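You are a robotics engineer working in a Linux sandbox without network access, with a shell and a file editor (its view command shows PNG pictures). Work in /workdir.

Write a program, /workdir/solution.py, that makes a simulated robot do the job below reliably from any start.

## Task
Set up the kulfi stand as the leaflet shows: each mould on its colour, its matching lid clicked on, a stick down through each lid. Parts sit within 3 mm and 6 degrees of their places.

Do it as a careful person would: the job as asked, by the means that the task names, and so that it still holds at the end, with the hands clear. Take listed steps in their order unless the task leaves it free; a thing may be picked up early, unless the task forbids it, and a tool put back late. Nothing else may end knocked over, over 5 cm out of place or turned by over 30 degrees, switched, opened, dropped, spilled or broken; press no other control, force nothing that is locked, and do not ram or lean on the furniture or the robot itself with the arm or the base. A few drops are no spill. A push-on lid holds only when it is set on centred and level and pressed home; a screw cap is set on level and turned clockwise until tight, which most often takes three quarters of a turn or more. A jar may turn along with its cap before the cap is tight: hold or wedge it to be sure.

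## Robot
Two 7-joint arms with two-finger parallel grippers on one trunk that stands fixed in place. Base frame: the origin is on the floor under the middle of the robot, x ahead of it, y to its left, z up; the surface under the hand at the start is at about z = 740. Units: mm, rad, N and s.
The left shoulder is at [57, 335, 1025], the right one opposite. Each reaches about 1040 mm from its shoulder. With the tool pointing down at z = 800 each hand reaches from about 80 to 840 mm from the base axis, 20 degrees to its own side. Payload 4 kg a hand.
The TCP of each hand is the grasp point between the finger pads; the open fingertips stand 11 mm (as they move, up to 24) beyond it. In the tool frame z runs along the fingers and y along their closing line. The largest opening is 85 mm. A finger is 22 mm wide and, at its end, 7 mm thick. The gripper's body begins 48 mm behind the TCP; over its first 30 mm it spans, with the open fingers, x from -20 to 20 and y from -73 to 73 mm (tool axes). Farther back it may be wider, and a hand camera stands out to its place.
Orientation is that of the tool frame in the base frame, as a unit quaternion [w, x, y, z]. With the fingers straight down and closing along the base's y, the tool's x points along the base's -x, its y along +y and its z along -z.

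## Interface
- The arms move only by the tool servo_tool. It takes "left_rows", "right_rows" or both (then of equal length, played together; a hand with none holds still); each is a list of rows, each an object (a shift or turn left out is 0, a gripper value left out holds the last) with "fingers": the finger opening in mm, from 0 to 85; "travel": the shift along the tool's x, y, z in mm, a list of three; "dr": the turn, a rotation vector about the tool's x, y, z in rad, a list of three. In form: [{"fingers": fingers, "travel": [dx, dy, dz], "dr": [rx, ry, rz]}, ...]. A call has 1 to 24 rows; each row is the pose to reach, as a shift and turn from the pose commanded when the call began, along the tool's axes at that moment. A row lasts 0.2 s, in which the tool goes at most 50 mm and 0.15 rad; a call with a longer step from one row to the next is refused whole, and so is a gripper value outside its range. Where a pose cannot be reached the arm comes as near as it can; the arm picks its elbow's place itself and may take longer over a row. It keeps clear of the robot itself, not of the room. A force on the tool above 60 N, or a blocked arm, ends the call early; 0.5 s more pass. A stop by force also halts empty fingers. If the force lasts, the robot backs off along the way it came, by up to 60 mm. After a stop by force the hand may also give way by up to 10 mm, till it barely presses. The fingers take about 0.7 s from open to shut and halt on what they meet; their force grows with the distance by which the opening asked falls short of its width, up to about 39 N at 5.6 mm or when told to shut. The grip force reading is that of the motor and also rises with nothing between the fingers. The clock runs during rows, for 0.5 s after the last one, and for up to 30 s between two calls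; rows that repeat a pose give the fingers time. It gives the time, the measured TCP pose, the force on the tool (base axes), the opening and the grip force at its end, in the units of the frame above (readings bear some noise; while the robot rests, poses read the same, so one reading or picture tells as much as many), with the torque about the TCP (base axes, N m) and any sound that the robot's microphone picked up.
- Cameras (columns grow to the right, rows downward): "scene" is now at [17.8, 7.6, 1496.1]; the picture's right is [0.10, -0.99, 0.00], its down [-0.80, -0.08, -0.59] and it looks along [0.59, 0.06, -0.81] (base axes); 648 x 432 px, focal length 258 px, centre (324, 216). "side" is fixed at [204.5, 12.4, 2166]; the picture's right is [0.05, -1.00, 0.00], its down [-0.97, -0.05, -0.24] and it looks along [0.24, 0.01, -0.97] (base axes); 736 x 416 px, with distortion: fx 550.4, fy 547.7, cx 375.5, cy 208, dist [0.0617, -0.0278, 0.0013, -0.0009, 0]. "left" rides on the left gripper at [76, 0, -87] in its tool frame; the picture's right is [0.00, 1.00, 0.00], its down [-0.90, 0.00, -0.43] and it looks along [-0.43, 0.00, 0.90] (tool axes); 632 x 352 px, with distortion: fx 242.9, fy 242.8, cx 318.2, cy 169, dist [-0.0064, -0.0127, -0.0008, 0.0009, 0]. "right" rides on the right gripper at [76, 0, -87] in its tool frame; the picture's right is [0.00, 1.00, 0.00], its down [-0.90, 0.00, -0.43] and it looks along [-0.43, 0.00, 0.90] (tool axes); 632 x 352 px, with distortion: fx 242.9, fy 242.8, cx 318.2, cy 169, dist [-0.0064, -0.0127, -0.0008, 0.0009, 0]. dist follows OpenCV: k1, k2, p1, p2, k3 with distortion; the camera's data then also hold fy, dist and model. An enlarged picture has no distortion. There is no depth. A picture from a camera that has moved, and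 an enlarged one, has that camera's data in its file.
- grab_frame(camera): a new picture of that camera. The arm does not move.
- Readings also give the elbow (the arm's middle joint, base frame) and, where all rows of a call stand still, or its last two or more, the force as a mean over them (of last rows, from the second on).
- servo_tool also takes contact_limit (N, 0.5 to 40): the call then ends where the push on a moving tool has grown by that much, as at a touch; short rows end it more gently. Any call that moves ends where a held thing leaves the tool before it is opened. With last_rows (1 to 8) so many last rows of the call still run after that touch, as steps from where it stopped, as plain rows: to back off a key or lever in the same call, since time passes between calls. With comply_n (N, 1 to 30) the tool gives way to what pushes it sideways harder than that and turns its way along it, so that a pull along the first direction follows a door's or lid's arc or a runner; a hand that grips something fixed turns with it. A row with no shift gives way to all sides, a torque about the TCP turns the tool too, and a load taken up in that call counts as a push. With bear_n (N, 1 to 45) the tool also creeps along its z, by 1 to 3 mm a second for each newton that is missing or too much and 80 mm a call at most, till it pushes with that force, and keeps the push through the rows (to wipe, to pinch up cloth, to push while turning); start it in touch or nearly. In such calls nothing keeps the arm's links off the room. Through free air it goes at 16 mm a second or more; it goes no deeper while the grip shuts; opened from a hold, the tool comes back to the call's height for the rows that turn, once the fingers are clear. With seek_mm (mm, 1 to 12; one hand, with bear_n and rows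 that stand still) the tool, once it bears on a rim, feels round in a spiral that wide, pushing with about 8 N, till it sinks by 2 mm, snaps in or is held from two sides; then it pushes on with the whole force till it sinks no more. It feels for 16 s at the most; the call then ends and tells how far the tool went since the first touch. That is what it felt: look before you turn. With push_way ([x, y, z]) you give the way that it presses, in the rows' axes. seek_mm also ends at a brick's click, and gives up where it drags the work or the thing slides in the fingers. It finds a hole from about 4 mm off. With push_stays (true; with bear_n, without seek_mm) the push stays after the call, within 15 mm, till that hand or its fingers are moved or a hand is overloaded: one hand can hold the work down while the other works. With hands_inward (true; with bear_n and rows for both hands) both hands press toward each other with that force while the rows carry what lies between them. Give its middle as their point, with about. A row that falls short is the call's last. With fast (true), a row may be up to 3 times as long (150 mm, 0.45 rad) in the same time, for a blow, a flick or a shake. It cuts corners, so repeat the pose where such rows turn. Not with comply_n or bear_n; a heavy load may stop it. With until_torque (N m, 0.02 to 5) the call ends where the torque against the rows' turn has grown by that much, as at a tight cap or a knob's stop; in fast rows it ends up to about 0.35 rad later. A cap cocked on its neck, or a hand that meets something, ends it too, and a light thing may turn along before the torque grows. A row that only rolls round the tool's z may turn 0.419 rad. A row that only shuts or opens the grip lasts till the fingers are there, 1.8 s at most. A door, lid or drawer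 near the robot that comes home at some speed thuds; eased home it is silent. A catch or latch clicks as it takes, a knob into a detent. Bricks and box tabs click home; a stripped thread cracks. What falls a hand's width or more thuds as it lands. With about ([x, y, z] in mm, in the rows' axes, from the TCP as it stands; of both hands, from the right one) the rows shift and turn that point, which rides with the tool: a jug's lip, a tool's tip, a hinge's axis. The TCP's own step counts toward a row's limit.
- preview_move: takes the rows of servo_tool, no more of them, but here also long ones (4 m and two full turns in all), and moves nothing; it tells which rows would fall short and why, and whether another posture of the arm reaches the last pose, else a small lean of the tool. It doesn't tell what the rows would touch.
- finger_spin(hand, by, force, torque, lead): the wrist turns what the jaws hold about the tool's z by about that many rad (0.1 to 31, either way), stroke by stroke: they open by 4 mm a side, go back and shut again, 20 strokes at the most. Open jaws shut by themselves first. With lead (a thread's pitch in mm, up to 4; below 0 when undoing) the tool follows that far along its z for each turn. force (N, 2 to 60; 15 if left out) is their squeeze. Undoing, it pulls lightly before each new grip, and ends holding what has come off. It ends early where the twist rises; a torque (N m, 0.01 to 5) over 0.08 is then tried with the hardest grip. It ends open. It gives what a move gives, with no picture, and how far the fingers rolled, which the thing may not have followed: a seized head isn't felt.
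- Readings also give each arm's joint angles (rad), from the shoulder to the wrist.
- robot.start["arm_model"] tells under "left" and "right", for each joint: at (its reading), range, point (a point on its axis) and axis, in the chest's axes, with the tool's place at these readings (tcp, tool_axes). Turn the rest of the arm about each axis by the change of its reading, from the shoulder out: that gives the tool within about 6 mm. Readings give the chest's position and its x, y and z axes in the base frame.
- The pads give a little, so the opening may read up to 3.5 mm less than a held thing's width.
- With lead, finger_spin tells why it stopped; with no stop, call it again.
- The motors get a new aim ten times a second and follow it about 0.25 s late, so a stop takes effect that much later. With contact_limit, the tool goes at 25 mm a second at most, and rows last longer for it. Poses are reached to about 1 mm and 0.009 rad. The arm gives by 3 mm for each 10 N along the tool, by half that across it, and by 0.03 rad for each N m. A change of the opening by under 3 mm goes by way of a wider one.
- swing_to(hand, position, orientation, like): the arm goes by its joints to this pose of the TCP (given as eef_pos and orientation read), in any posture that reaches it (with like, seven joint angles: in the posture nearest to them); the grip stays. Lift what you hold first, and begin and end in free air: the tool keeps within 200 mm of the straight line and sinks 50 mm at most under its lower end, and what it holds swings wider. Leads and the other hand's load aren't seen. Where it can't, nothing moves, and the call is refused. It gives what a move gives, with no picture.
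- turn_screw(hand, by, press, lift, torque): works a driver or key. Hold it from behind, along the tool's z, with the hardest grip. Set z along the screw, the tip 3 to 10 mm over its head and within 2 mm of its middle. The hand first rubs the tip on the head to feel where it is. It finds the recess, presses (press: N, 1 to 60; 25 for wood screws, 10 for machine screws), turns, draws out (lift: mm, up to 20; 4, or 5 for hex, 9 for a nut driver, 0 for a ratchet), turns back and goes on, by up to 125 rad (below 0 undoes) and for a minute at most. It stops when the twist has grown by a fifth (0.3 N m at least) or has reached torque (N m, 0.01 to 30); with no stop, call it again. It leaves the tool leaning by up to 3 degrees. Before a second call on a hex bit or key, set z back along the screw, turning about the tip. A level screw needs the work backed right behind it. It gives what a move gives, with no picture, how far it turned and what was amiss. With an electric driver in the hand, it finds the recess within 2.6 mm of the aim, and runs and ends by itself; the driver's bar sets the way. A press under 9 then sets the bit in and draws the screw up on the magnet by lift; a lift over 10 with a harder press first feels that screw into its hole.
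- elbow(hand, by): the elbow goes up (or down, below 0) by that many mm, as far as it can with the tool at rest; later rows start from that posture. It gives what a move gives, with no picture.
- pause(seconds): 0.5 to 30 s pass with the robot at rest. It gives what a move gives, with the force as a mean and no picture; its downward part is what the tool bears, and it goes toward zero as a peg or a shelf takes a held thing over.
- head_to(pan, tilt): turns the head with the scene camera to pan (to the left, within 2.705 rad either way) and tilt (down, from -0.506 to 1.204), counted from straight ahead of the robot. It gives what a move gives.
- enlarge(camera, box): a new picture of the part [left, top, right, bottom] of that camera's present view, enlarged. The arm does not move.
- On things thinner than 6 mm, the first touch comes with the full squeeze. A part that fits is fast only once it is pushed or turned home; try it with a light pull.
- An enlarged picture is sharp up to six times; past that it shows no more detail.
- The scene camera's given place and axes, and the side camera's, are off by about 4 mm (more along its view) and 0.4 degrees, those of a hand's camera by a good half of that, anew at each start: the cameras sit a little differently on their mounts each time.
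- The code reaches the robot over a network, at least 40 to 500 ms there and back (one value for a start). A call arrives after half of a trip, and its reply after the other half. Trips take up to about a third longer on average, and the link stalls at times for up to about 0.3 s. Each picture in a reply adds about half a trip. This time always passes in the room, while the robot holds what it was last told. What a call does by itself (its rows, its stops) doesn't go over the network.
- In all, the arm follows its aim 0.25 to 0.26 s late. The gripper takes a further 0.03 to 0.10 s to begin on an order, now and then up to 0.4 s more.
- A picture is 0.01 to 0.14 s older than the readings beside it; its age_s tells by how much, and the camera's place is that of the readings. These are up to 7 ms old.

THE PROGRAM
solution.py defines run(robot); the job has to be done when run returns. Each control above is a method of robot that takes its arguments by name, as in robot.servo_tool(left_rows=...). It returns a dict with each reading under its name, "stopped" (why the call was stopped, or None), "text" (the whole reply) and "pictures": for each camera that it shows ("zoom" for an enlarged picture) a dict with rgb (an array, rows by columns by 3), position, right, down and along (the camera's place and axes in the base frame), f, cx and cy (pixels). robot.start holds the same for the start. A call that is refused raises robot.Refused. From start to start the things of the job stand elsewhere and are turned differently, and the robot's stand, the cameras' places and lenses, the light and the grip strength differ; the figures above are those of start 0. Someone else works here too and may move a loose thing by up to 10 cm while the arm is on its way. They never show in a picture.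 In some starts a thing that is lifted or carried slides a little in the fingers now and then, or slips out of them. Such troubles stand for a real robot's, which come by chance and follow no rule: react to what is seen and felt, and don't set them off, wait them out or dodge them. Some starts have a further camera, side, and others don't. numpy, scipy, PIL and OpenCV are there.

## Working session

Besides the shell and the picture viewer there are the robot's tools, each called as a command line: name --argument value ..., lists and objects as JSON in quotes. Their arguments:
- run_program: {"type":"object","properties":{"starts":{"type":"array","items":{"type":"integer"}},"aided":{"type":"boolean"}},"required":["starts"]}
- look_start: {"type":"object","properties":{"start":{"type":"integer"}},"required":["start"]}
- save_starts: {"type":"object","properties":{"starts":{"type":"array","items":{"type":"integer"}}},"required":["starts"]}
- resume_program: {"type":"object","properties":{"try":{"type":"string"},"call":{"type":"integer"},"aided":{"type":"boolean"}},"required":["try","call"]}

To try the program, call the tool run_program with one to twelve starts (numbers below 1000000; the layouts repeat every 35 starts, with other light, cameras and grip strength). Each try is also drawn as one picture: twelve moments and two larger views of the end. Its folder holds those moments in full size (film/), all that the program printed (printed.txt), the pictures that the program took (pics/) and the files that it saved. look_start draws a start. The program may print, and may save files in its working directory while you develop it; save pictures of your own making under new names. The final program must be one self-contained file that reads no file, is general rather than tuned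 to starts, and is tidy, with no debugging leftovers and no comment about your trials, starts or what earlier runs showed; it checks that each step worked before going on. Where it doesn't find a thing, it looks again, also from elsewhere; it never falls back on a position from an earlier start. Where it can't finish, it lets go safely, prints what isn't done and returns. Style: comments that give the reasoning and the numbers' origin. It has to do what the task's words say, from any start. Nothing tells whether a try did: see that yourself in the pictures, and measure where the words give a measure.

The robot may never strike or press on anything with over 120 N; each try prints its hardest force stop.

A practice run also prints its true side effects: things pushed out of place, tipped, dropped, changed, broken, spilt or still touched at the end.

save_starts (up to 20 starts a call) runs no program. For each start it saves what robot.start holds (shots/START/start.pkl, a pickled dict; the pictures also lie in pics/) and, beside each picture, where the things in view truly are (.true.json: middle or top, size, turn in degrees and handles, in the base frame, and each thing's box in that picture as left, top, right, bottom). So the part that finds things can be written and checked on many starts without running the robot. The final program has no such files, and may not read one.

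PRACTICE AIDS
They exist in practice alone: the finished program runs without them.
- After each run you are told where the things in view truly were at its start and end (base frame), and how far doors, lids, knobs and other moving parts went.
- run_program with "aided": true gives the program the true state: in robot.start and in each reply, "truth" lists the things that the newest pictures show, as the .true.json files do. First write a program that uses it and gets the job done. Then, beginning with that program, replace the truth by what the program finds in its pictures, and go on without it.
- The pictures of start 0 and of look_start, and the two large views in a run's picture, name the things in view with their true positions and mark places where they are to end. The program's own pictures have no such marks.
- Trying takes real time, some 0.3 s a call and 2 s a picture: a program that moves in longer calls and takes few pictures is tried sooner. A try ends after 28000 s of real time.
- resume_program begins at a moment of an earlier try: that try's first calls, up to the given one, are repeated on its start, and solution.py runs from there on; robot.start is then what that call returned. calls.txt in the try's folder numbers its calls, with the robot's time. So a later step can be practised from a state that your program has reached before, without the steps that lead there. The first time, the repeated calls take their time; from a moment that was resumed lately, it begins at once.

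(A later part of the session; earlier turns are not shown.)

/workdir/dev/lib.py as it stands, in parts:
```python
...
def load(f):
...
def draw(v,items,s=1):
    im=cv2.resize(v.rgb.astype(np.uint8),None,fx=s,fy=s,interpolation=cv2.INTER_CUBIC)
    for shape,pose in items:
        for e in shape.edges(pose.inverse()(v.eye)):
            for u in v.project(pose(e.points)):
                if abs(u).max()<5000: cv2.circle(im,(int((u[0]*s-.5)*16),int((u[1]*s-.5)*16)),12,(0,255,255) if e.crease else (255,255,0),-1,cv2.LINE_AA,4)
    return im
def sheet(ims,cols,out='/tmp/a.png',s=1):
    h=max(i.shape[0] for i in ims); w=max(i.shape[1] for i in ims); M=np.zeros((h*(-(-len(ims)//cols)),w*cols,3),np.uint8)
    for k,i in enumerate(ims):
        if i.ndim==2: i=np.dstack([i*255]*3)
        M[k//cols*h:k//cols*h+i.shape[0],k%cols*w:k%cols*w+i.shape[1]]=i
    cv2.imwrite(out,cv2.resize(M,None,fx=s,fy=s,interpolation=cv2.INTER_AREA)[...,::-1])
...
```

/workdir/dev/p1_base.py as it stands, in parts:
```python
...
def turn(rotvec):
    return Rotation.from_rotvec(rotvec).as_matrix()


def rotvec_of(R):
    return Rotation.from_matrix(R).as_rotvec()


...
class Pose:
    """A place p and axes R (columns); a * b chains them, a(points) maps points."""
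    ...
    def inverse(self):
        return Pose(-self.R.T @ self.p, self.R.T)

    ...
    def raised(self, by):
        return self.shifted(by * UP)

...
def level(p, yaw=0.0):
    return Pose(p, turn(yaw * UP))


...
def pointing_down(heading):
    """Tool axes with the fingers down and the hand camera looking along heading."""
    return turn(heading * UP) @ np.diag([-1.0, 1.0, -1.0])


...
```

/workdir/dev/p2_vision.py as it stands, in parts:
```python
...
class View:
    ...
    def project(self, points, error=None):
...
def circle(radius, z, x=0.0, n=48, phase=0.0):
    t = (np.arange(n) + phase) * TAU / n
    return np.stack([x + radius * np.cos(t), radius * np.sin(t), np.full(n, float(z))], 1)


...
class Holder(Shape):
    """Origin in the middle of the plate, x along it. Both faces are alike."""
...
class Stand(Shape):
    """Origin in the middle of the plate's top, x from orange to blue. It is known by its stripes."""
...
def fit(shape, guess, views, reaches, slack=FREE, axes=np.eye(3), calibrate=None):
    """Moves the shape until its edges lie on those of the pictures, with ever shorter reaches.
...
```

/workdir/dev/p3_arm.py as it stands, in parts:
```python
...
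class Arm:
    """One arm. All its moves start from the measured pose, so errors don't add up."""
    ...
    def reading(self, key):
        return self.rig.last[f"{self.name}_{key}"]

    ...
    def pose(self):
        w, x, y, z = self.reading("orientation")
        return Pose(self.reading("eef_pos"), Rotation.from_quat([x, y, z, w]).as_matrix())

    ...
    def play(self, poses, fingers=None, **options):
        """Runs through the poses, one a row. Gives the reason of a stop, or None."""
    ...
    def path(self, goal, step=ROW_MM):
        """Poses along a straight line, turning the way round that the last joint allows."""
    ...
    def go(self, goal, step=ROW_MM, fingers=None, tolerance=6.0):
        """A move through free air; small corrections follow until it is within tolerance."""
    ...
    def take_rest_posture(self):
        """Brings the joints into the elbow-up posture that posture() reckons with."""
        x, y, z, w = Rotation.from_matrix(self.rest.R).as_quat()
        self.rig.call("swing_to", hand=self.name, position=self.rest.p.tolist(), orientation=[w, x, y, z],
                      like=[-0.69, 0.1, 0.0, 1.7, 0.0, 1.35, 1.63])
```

View /tmp/a.png

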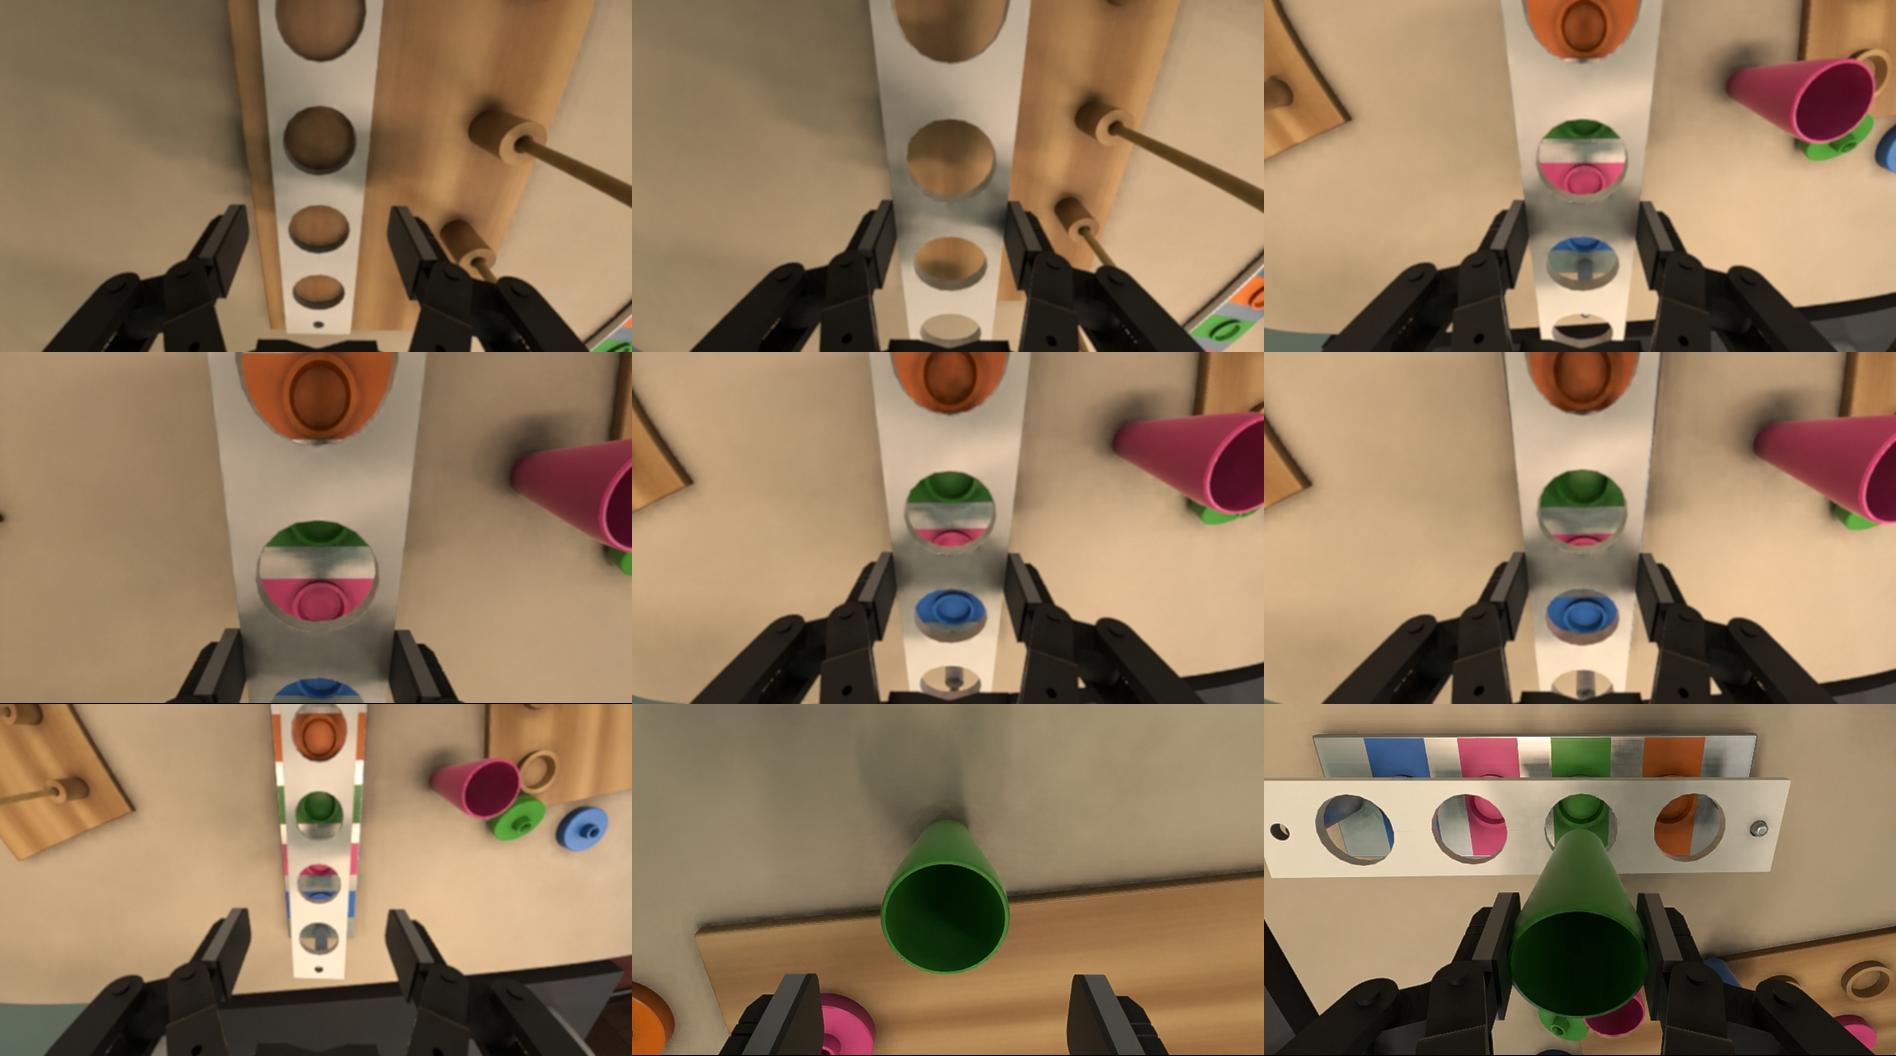

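View /tmp/b.png

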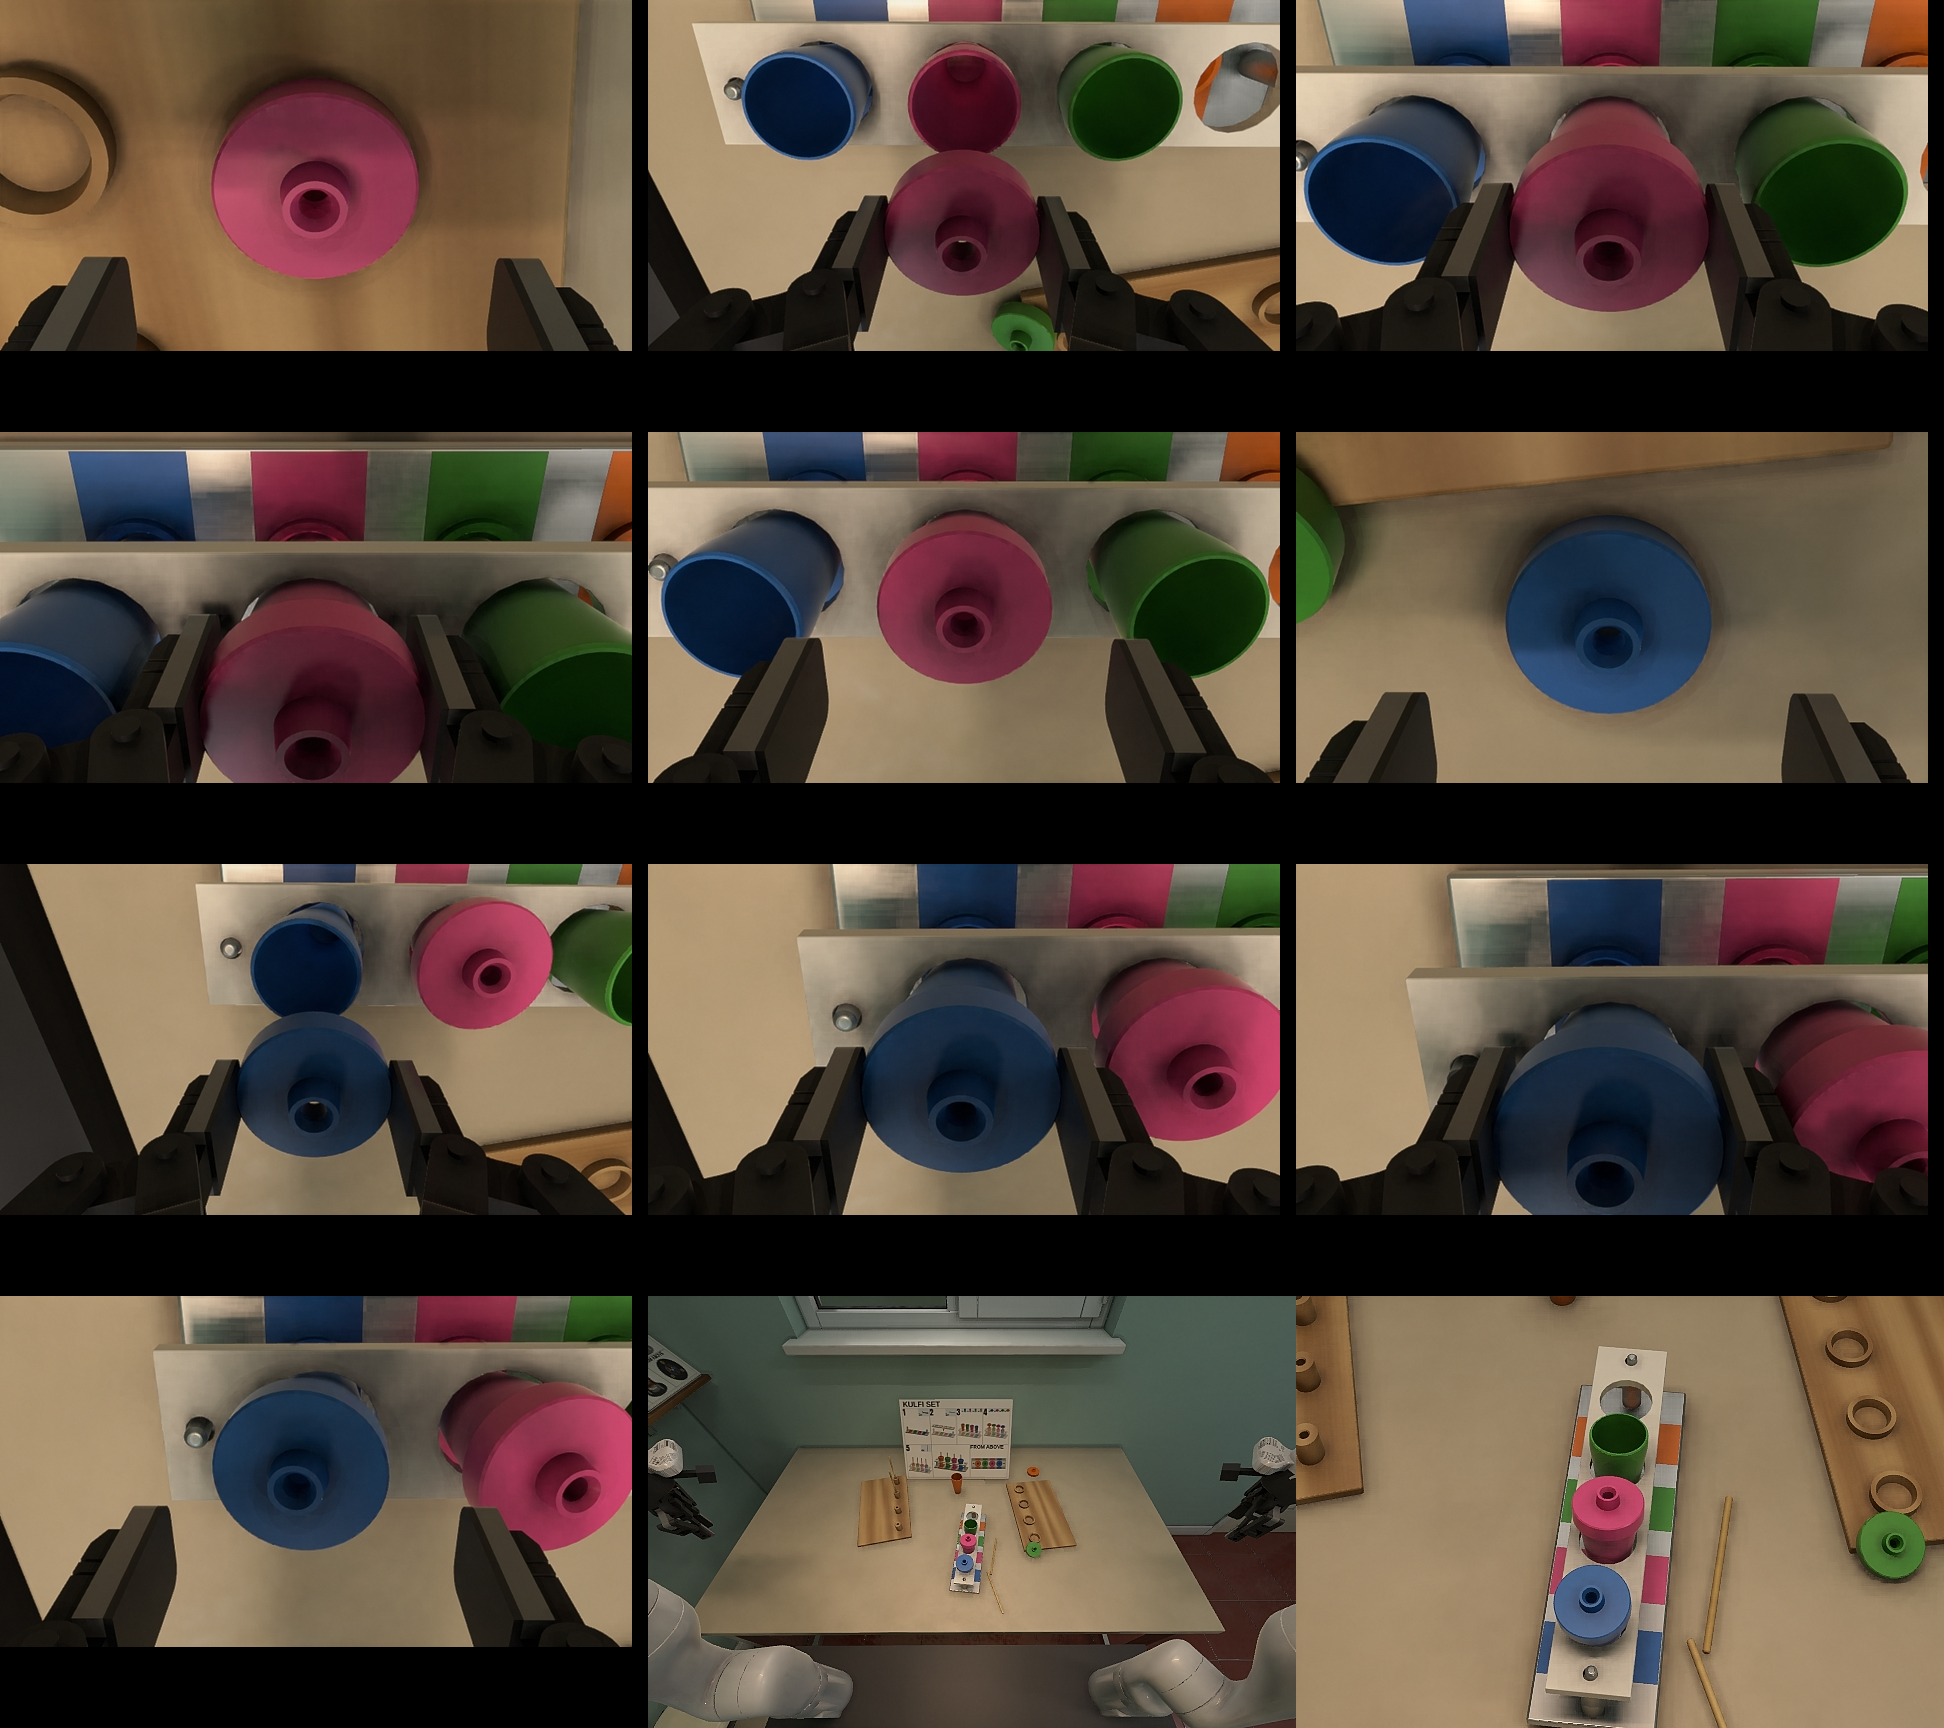

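```bash
cd /workdir/dev
cat > /tmp/v.py <<'E'
import sys; sys.path.insert(0,'/workdir/dev')
from lib import *
T,V,cams=load('/workdir/runs/009_start0/shots.pkl')
S0=level([451,3.5,750.4],np.radians(173.5))
for c in('right','left'):
    r=fit(Stand(),S0,[v for v in V if v.cam==c and v.tag=='stand'],(6,4,2,1,1),(10,10,.01,1e-4,1e-4,.1),calibrate=(cams[c],(3,3,3,.006,.006,.006))); print(c,r.pose.p,np.degrees(r.pose.yaw),cams[c].error*[1,1,1,57,57,57])
    if c=='right': S=r.pose
v=V[16]
r=fit(Holder(),Pose(S.p+[0,0,57],S.R@turn([0,-.06,0])),[v],(4,2,1,.6),(3,3,5,.1,.1,.02)); print(r.support,S.inverse()(r.pose([[133,0,-4],[-133,0,-4]])))
ims=[draw(v,[(Holder(),r.pose)],1.5)]
v=V[25]; r=fit(Holder(),Pose(S.p+[0,0,50.6],S.R),[v,V[30]],(2,1,.6),(3,3,5,.1,.1,.02)); print(r.support,S.inverse()(r.pose([[133,0,-4],[-133,0,-4]])))
ims+=[draw(v,[(Holder(),r.pose)],1.5)]
def mark(v,pts,s,im):
    for u in v.project(pts): cv2.circle(im,(int((u[0]*s-.5)*16),int((u[1]*s-.5)*16)),10,(255,0,0),-1,cv2.LINE_AA,4)
v=V[1]; s=5; im=draw(v,[],s); mark(v,S(np.r_[circle(17,4,31),circle(13.5,4,31),circle(17,4,-31),circle(13.5,4,-31),circle(4,60.6,133,16),circle(4,60.6,-133,16),circle(9,46.6,133,16),circle(9,46.6,-133,16)]),s,im)
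for P in([0,0,0],[133,0,40],[-133,0,40]):
    u=(v.project(S(P))*s).astype(int); u=np.clip(u,[310,200],np.array(im.shape[1::-1])-[310,200]); ims.append(im[u[1]-200:u[1]+200,u[0]-310:u[0]+310])
sheet(ims,2)
E
python3 /tmp/v.py && echo ok; python3 - <<'E'
import pickle
print([k for k in pickle.load(open('/workdir/shots/0/start.pkl','rb'))])
E
ls /workdir/runs/009_start0/pics | head -3; grep -n -i "snap\|heard" /workdir/runs/009_start0/calls.txt | head; sed -n 100,104p /workdir/runs/009_start0/calls.txt | cut -c1-300
```

```text
right [451.19   3.77 750.4 ] 173.503221417703 [ 0.62  1.12 -3.    0.24 -0.03  0.06]
left [450.83   3.47 750.4 ] 173.4307446316213 [ 0.13 -1.89  1.4   0.03 -0.17 -0.13]
0.7486338797814208 [[ 132.92   -1.61   59.28]
 [-132.73    1.9    46.06]]
0.3794788273615635 [[ 132.96    0.91   44.79]
 [-133.03    1.91   45.77]]
ok
['stopped', 'text', 'time_s', 'left_eef_pos', 'left_orientation', 'left_wrist_force', 'left_moment', 'left_width', 'left_grasp_force', 'left_joint angles', 'left_elbow', 'right_eef_pos', 'right_orientation', 'right_wrist_force', 'right_moment', 'right_width', 'right_grasp_force', 'right_joint angles', 'right_elbow', 'chest position', 'chest axes', 'head pan, tilt', 'pictures', 'arm_model']
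000_left.json
000_left.png
000_right.json
100 164.1 s enlarge
101 165.4 s servo_tool
102 166.5 s servo_tool
103 167.6 s servo_tool
104 168.7 s servo_tool
```

View /tmp/a.png

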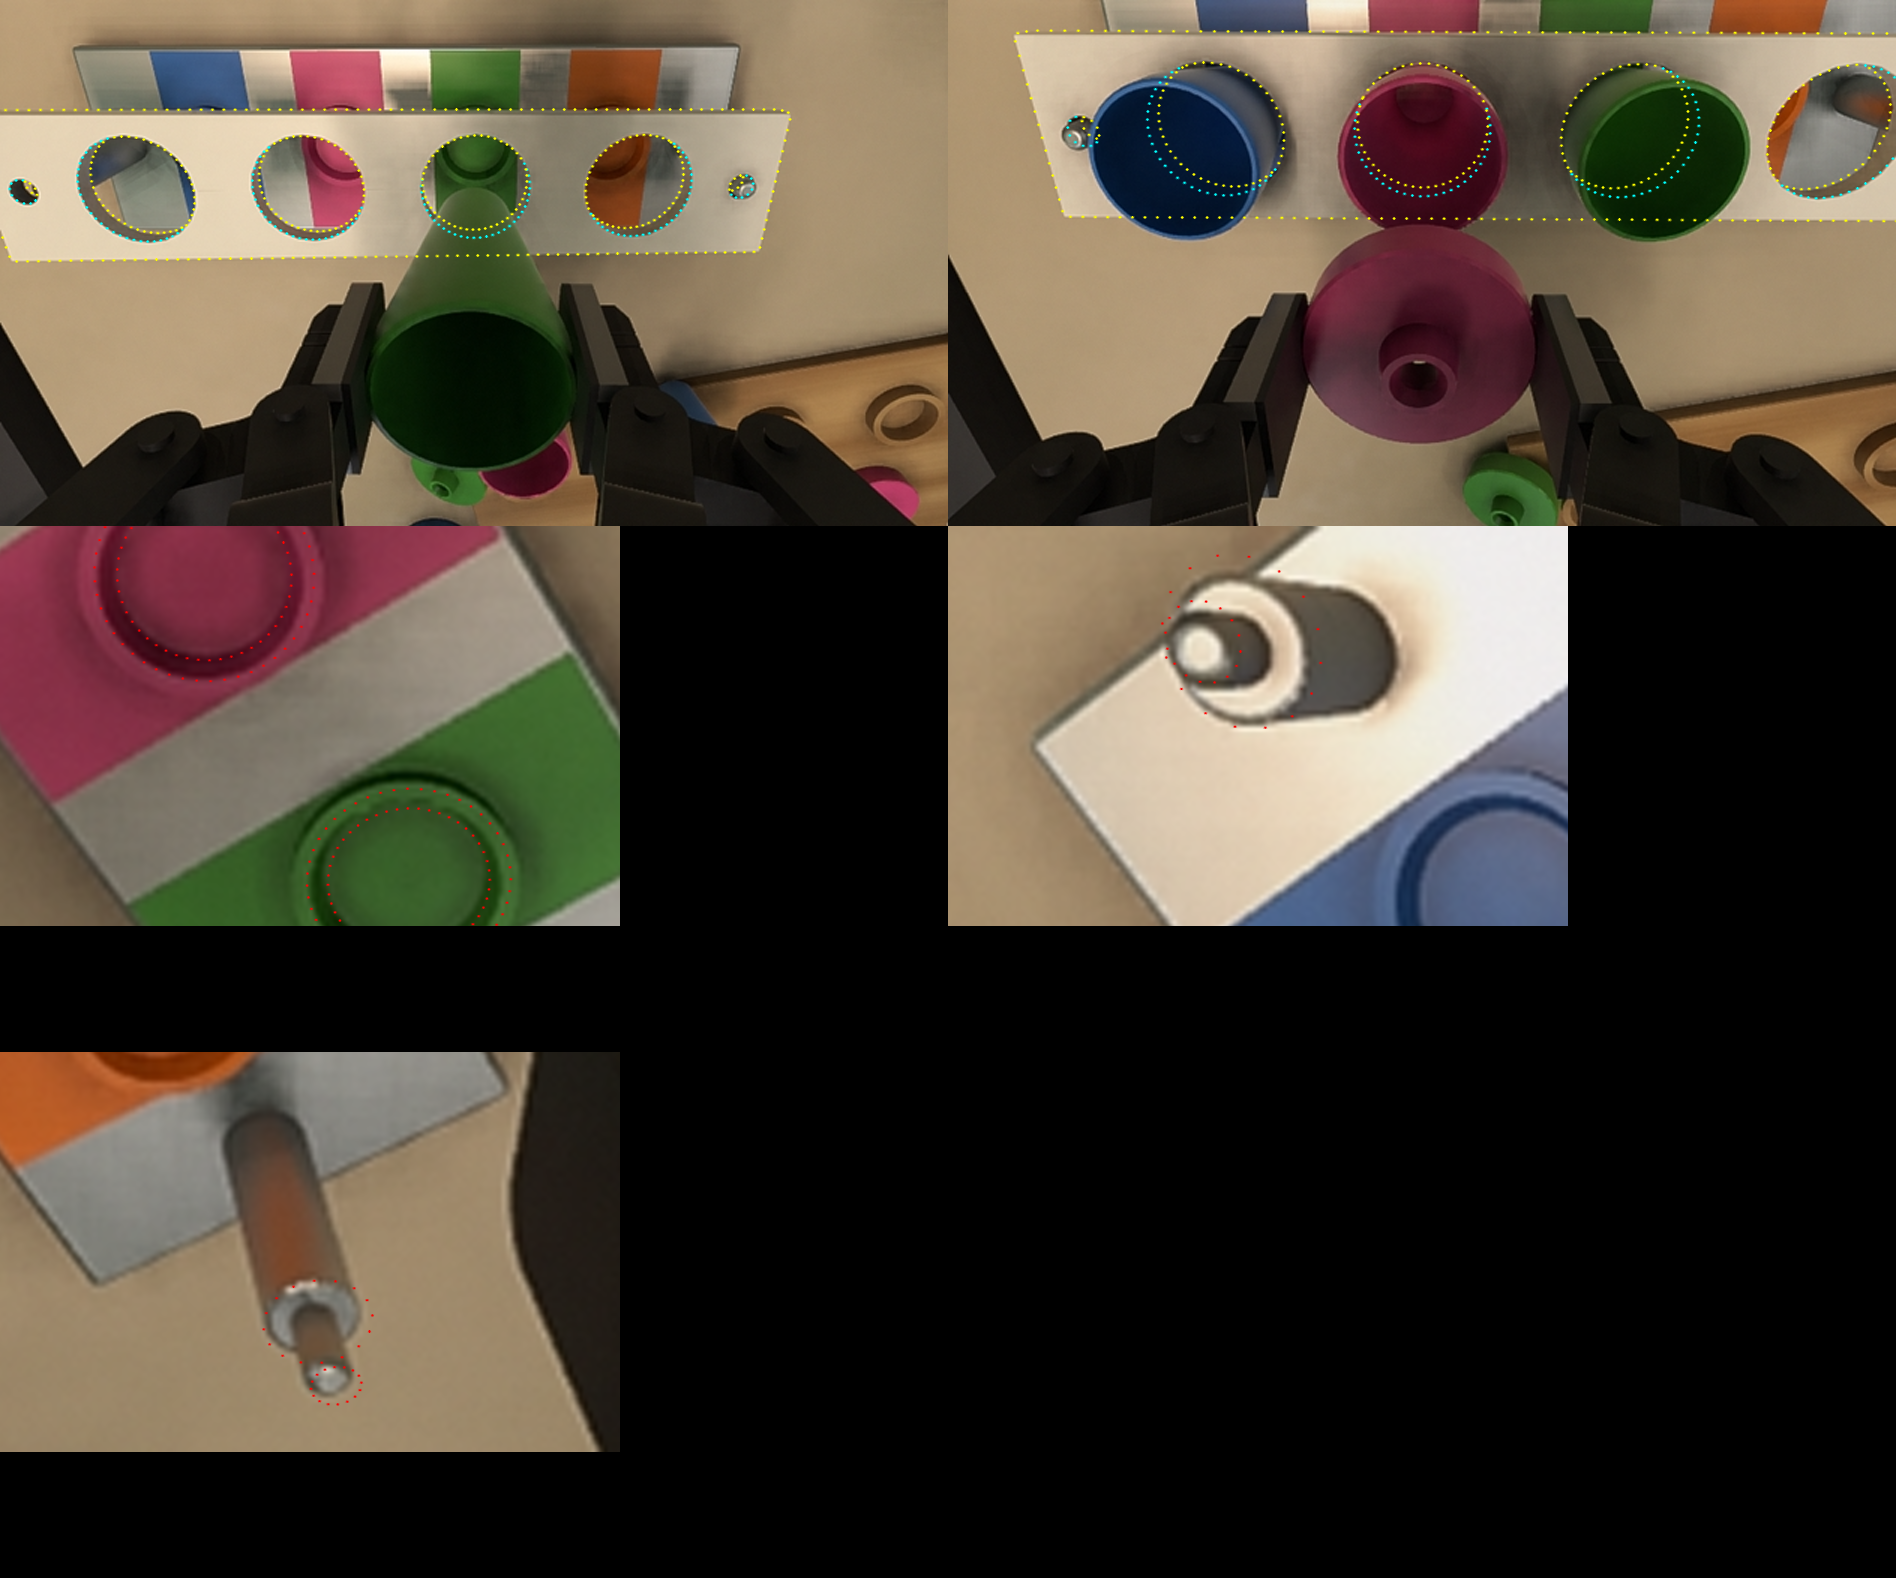

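```bash
cd /workdir/dev; cat > /tmp/v.py <<'E'
import sys; sys.path.insert(0,'/workdir/dev')
from lib import *
T,V,cams=load('/workdir/runs/009_start0/shots.pkl')
S0=level([451,3.5,750.4],np.radians(173.5))
for c in('right','left'):
    r=fit(Stand(),S0,[v for v in V if v.cam==c and v.tag=='stand'],(6,4,2,1,1),(10,10,.01,1e-4,1e-4,.1),calibrate=(cams[c],(3,3,3,.006,.006,.006)))
S=r.pose
ims=[]
for i in (9,10,11,12,13):
    v=V[i]; t=Pose(*v.tool)
    r=fit(Holder(),t*Pose([0,0,17.3],np.diag([1,-1,-1.])),[v],(3,2,1,.6),(3,3,3,.05,.05,.05)); h=t.inverse()*r.pose
    print(v.tag,'%.2f'%r.support,h.p,np.degrees(rotvec_of(h.R@np.diag([1,-1,-1.]))),'in stand',S.inverse()(r.pose([[133,0,-4],[-133,0,-4]])).ravel(),'nominal',S.inverse()(t([[133,0,21.3],[-133,0,21.3]])).ravel())
    ims.append(draw(v,[(Holder(),r.pose),(Stand(),S)],1.4))
v=V[14]; r=fit(Holder(),Pose(S.p+[0,0,57],S.R@turn([0,-.06,0])),[v],(4,2,1,.6),(3,3,5,.1,.1,.02)); print(r.support,S.inverse()(r.pose([[133,0,-4],[-133,0,-4]])));ims.append(draw(v,[(Holder(),r.pose),(Stand(),S)],1.4))
sheet(ims[2:],2)
E
python3 /tmp/v.py && echo ok
```

```text
held holder 0.75 [-0.28 -0.4  18.72] [ 0.04 -0.47 -0.14] in stand [-256.25 -423.37   57.08   -4.21 -338.36   59.89] nominal [-256.78 -422.8    59.58   -4.53 -338.38   60.22]
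hover holder 0.80 [ 0.12  0.33 18.34] [-0.33 -0.55 -0.13] in stand [-132.49   -0.06   89.62  133.5    -1.44   90.1 ] nominal [-132.4    -0.11   91.95  133.58   -2.09   89.85]
hover holder 0.81 [ 0.16  0.43 18.48] [-0.29 -0.76 -0.11] in stand [-132.52    0.07   88.99  133.48   -1.38   90.44] nominal [-132.4    -0.11   91.95  133.58   -2.09   89.85]
low holder 0.80 [ 0.18  0.22 18.07] [-0.42 -0.57 -0.07] in stand [-133.23    1.36   62.89  132.74   -2.42   63.97] nominal [-133.09    1.27   64.98  132.87   -2.83   63.42]
down holder 0.78 [ 0.54  0.18 18.26] [-0.39 -2.79 -0.04] in stand [-132.71    1.33   46.42  132.92   -2.09   59.88] nominal [-132.54    1.2    53.84  133.43   -2.37   54.36]
0.8768768768768769 [[ 132.99   -1.91   60.23]
 [-132.67    1.43   47.27]]
ok
```

View /tmp/a.png

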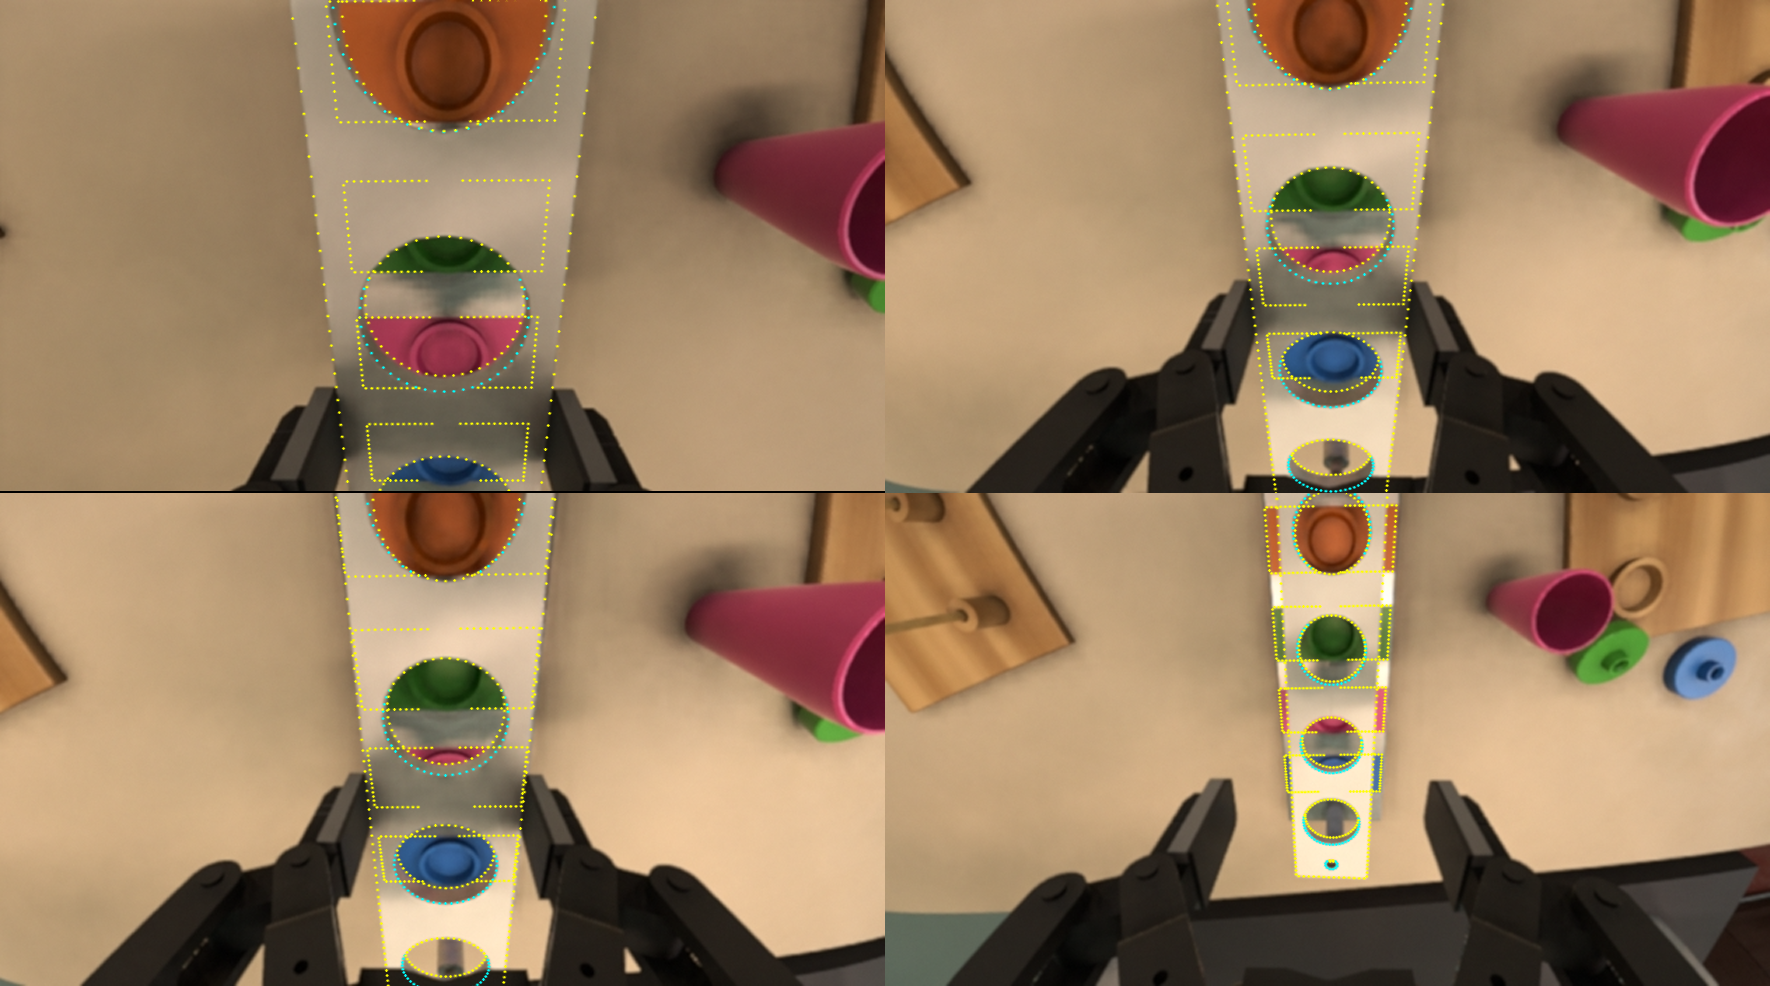

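```bash
cd /workdir/dev; cat > x_fine.py <<'E'
np.set_printoptions(precision=1,suppress=True,linewidth=200)
class Rig:
    def __init__(s,robot): s.robot=robot; s.last=robot.start
    def call(s,name,**kw):
        r=getattr(s.robot,name)(**kw); s.last={**s.last,**r}; s.reply=r; return r
def run(robot):
    g=Rig(robot); L,R=Arm(g,'left'),Arm(g,'right')
    for a in(L,R): a.take_rest_posture()
    a=L
    def err(G): return ' '.join('%4.1f'%x for x in a.pose.p-G.p)+' |'+' '.join('%3.0f'%x for x in 1000*rotvec_of(a.pose.R@G.R.T))
    for k,(P,h) in enumerate((([450,20,940],2.6),([620,100,940],2.0),([520,-50,940],3.5))):
        G=Pose(P,pointing_down(h)); a.go(G.raised(60))
        a.play(a.path(G,10)); print('arrive',err(G))
        g.call('pause',seconds=1); print(' pause',err(G))
        for i in range(6):
            a.play([G]*(1 if k!=1 else 3)); print('  corr',err(G))
        for i in range(4):
            G=G.raised(-3); a.play([G]); print('  down',err(G))
        h=a.pose; G=G.raised(-12); a.play([h.raised(-1.5*(i+1)) for i in range(8)],contact_limit=4); print('  slow',err(G))
    print(list(g.reply))
E
cat p1_base.py p1b_dims.py p3_arm.py x_fine.py > ../solution.py
```

```text
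(no output)
```

run_program --starts '[0]' --aided true

```text
start 0: the program ran to its end; ended at 74 s after 44 calls; force stops 0; side effects: none; picture: runs/010_start0/film.png
truly, at the start (base frame, mm): kulfi stand middle [451.0, 3.0, 775.0], turned 174.0 degrees; white mould holder middle [624.0, 367.0, 754.0], turned 12.0 degrees; orange kulfi mould middle [713.0, 51.0, 782.0], turned 173.0 degrees; bamboo stick middle [532.0, 249.0, 817.0], turned -78.0 degrees; green kulfi mould middle [645.0, -367.0, 782.0], turned 161.0 degrees; bamboo stick middle [606.0, 265.0, 817.0], turned -78.0 degrees; pink kulfi mould middle [490.0, -129.0, 782.0], turned -41.0 degrees; bamboo stick middle [681.0, 280.0, 817.0], turned -78.0 degrees; blue kulfi mould middle [580.0, -166.0, 792.0], turned 9.0 degrees; bamboo stick middle [755.0, 296.0, 817.0], turned -78.0 degrees; orange mould lid middle [823.0, -264.0, 750.0], turned -80.0 degrees; green mould lid middle [441.0, -207.0, 759.0], turned -118.0 degrees; pink mould lid middle [708.0, -262.0, 760.0], turned 71.0 degrees; blue mould lid middle [420.0, -294.0, 750.0], turned 46.0 degrees; kulfi parts board middle [633.0, 323.0, 759.0], turned -78.0 degrees; kulfi parts board middle [607.0, -250.0, 749.0], turned -83.0 degrees
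truly, at the end (base frame, mm): kulfi stand middle [451.0, 3.0, 775.0], turned 174.0 degrees; white mould holder middle [624.0, 367.0, 754.0], turned 12.0 degrees; orange kulfi mould middle [713.0, 51.0, 782.0], turned 173.0 degrees; bamboo stick middle [532.0, 249.0, 817.0], turned -78.0 degrees; green kulfi mould middle [645.0, -367.0, 782.0], turned 161.0 degrees; bamboo stick middle [606.0, 265.0, 817.0], turned -78.0 degrees; pink kulfi mould middle [490.0, -129.0, 782.0], turned -41.0 degrees; bamboo stick middle [681.0, 280.0, 817.0], turned -78.0 degrees; blue kulfi mould middle [580.0, -166.0, 792.0], turned 9.0 degrees; bamboo stick middle [755.0, 296.0, 817.0], turned -78.0 degrees; orange mould lid middle [823.0, -264.0, 750.0], turned -80.0 degrees; green mould lid middle [441.0, -207.0, 759.0], turned -118.0 degrees; pink mould lid middle [708.0, -262.0, 760.0], turned 71.0 degrees; blue mould lid middle [420.0, -294.0, 750.0], turned 46.0 degrees; kulfi parts board middle [607.0, -250.0, 749.0], turned -83.0 degrees; kulfi leaflet middle [878.0, 53.0, 873.0], turned -90.0 degrees
arrive -0.4  1.3 -0.8 | -1  -2  -3
 pause -0.2  1.2 -0.7 | -1  -2  -3
  corr -0.2 -0.2 -0.4 | -0   6   5
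  corr  0.7 -0.3  0.8 | -1  -4   3
  corr -0.2 -0.2 -0.4 | -1   4  -7
  corr -0.2 -0.4 -0.5 |  1  -4   3
  corr -0.4  0.8  0.6 |  1  -4   3
  corr  0.7 -0.2  0.8 | -1   4  -7
  down -0.2 -0.3 -0.9 | -1   4   3
  down -0.3  0.4  0.1 | -1  -4   3
  down  1.2 -0.1 -0.7 |  5   3  -5
  down -0.5  0.0  0.4 |  4   1  -3
  slow -0.9 -0.2  1.0 |  4   1  -3
arrive  1.9 -0.6 -0.7 |  9   3   6
 pause  2.0 -0.8 -0.4 |  8   5   6
  corr -0.5  0.2 -0.1 |  2  -8  -3
  corr -0.4  0.2 -0.4 | -2   1  -3
  corr  0.4 -0.9  0.6 | -2   1   6
  corr  0.7  0.2 -0.3 | -1   3  -3
  corr -0.5  0.2 -0.4 | -1   3  -3
  corr  0.5  0.3  0.8 |  1  -6   6
  down -0.3  0.2 -0.4 | -1   3  -3
  down -0.2  0.2  0.3 |  0   4  -3
  down  0.5 -0.1  0.0 |  0  -7   6
  down -0.5 -0.6 -0.2 | -2   4  -3
  slow -0.5 -0.5  0.3 |  0   4  -3
arrive -0.2 -0.6  0.3 | -1   6  -7
 pause -0.3 -0.9  0.4 |  1   4  -7
  corr  0.1  0.7  0.0 |  1   4   3
  corr  0.0 -0.3 -0.2 |  1  -4   3
  corr -0.7 -0.6 -0.2 |  1  -6  -7
  corr  0.2  0.6  0.2 |  1   4   3
  corr  0.2  0.6  0.2 |  1   4   3
  corr  0.3 -0.2  0.0 | -7  -5  -7
  down  0.3 -0.4  0.3 |  1   4   3
  down -0.4 -0.2  0.5 |  1  -6   3
  down -0.4  0.1 -0.3 | -1   4  -7
  down  0.5 -0.2  0.1 | -1   4   3
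  slow  0.1  0.1  0.2 | -1   4   3
['stopped', 'text', 'time_s', 'left_eef_pos', 'left_orientation', 'left_wrist_force', 'left_moment', 'left_width', 'left_grasp_force', 'left_joint angles', 'left_elbow', 'right_eef_pos', 'right_orientation', 'right_wrist_force', 'right_moment', 'right_width', 'right_grasp_force', 'right_joint angles', 'right_elbow', "left joints allow a turn about the tool's z of", 'chest position', 'chest axes', 'head pan, tilt', 'truth', 'pictures']
```

```bash
cd /workdir/dev; cat > x_fine.py <<'E'
np.set_printoptions(precision=1,suppress=True,linewidth=200)
class Rig:
    def __init__(s,robot): s.robot=robot; s.last=robot.start
    def call(s,name,**kw):
        r=getattr(s.robot,name)(**kw); s.last={**s.last,**r}; s.reply=r; return r
def run(robot):
    g=Rig(robot); L,R=Arm(g,'left'),Arm(g,'right')
    for a in(L,R): a.take_rest_posture()
    a=L
    def err(G): return ' '.join('%4.1f'%x for x in (G.inverse()*a.pose).p)+' |'+' '.join('%3.0f'%x for x in 1000*rotvec_of(G.R.T@a.pose.R))+' |'+' '.join('%3.0f'%x for x in 1000*(np.array(a.reading('joint angles'))-q))
    a.go(Pose([520,50,940],pointing_down(2.6))); G=a.pose; q=np.array(a.reading('joint angles')); print(q.tolist())
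    for key,v in(('dr',[0,0,.003]),('travel',[.3,0,0]),('travel',[0,0,1.5])):
        for s in[1]*10+[-1]*7:
            g.call('servo_tool',left_rows=[{key:[s*x for x in v]}]); print(key,s,err(G))
E
cat p1_base.py p1b_dims.py p3_arm.py x_fine.py > ../solution.py
```

```text
(no output)
```

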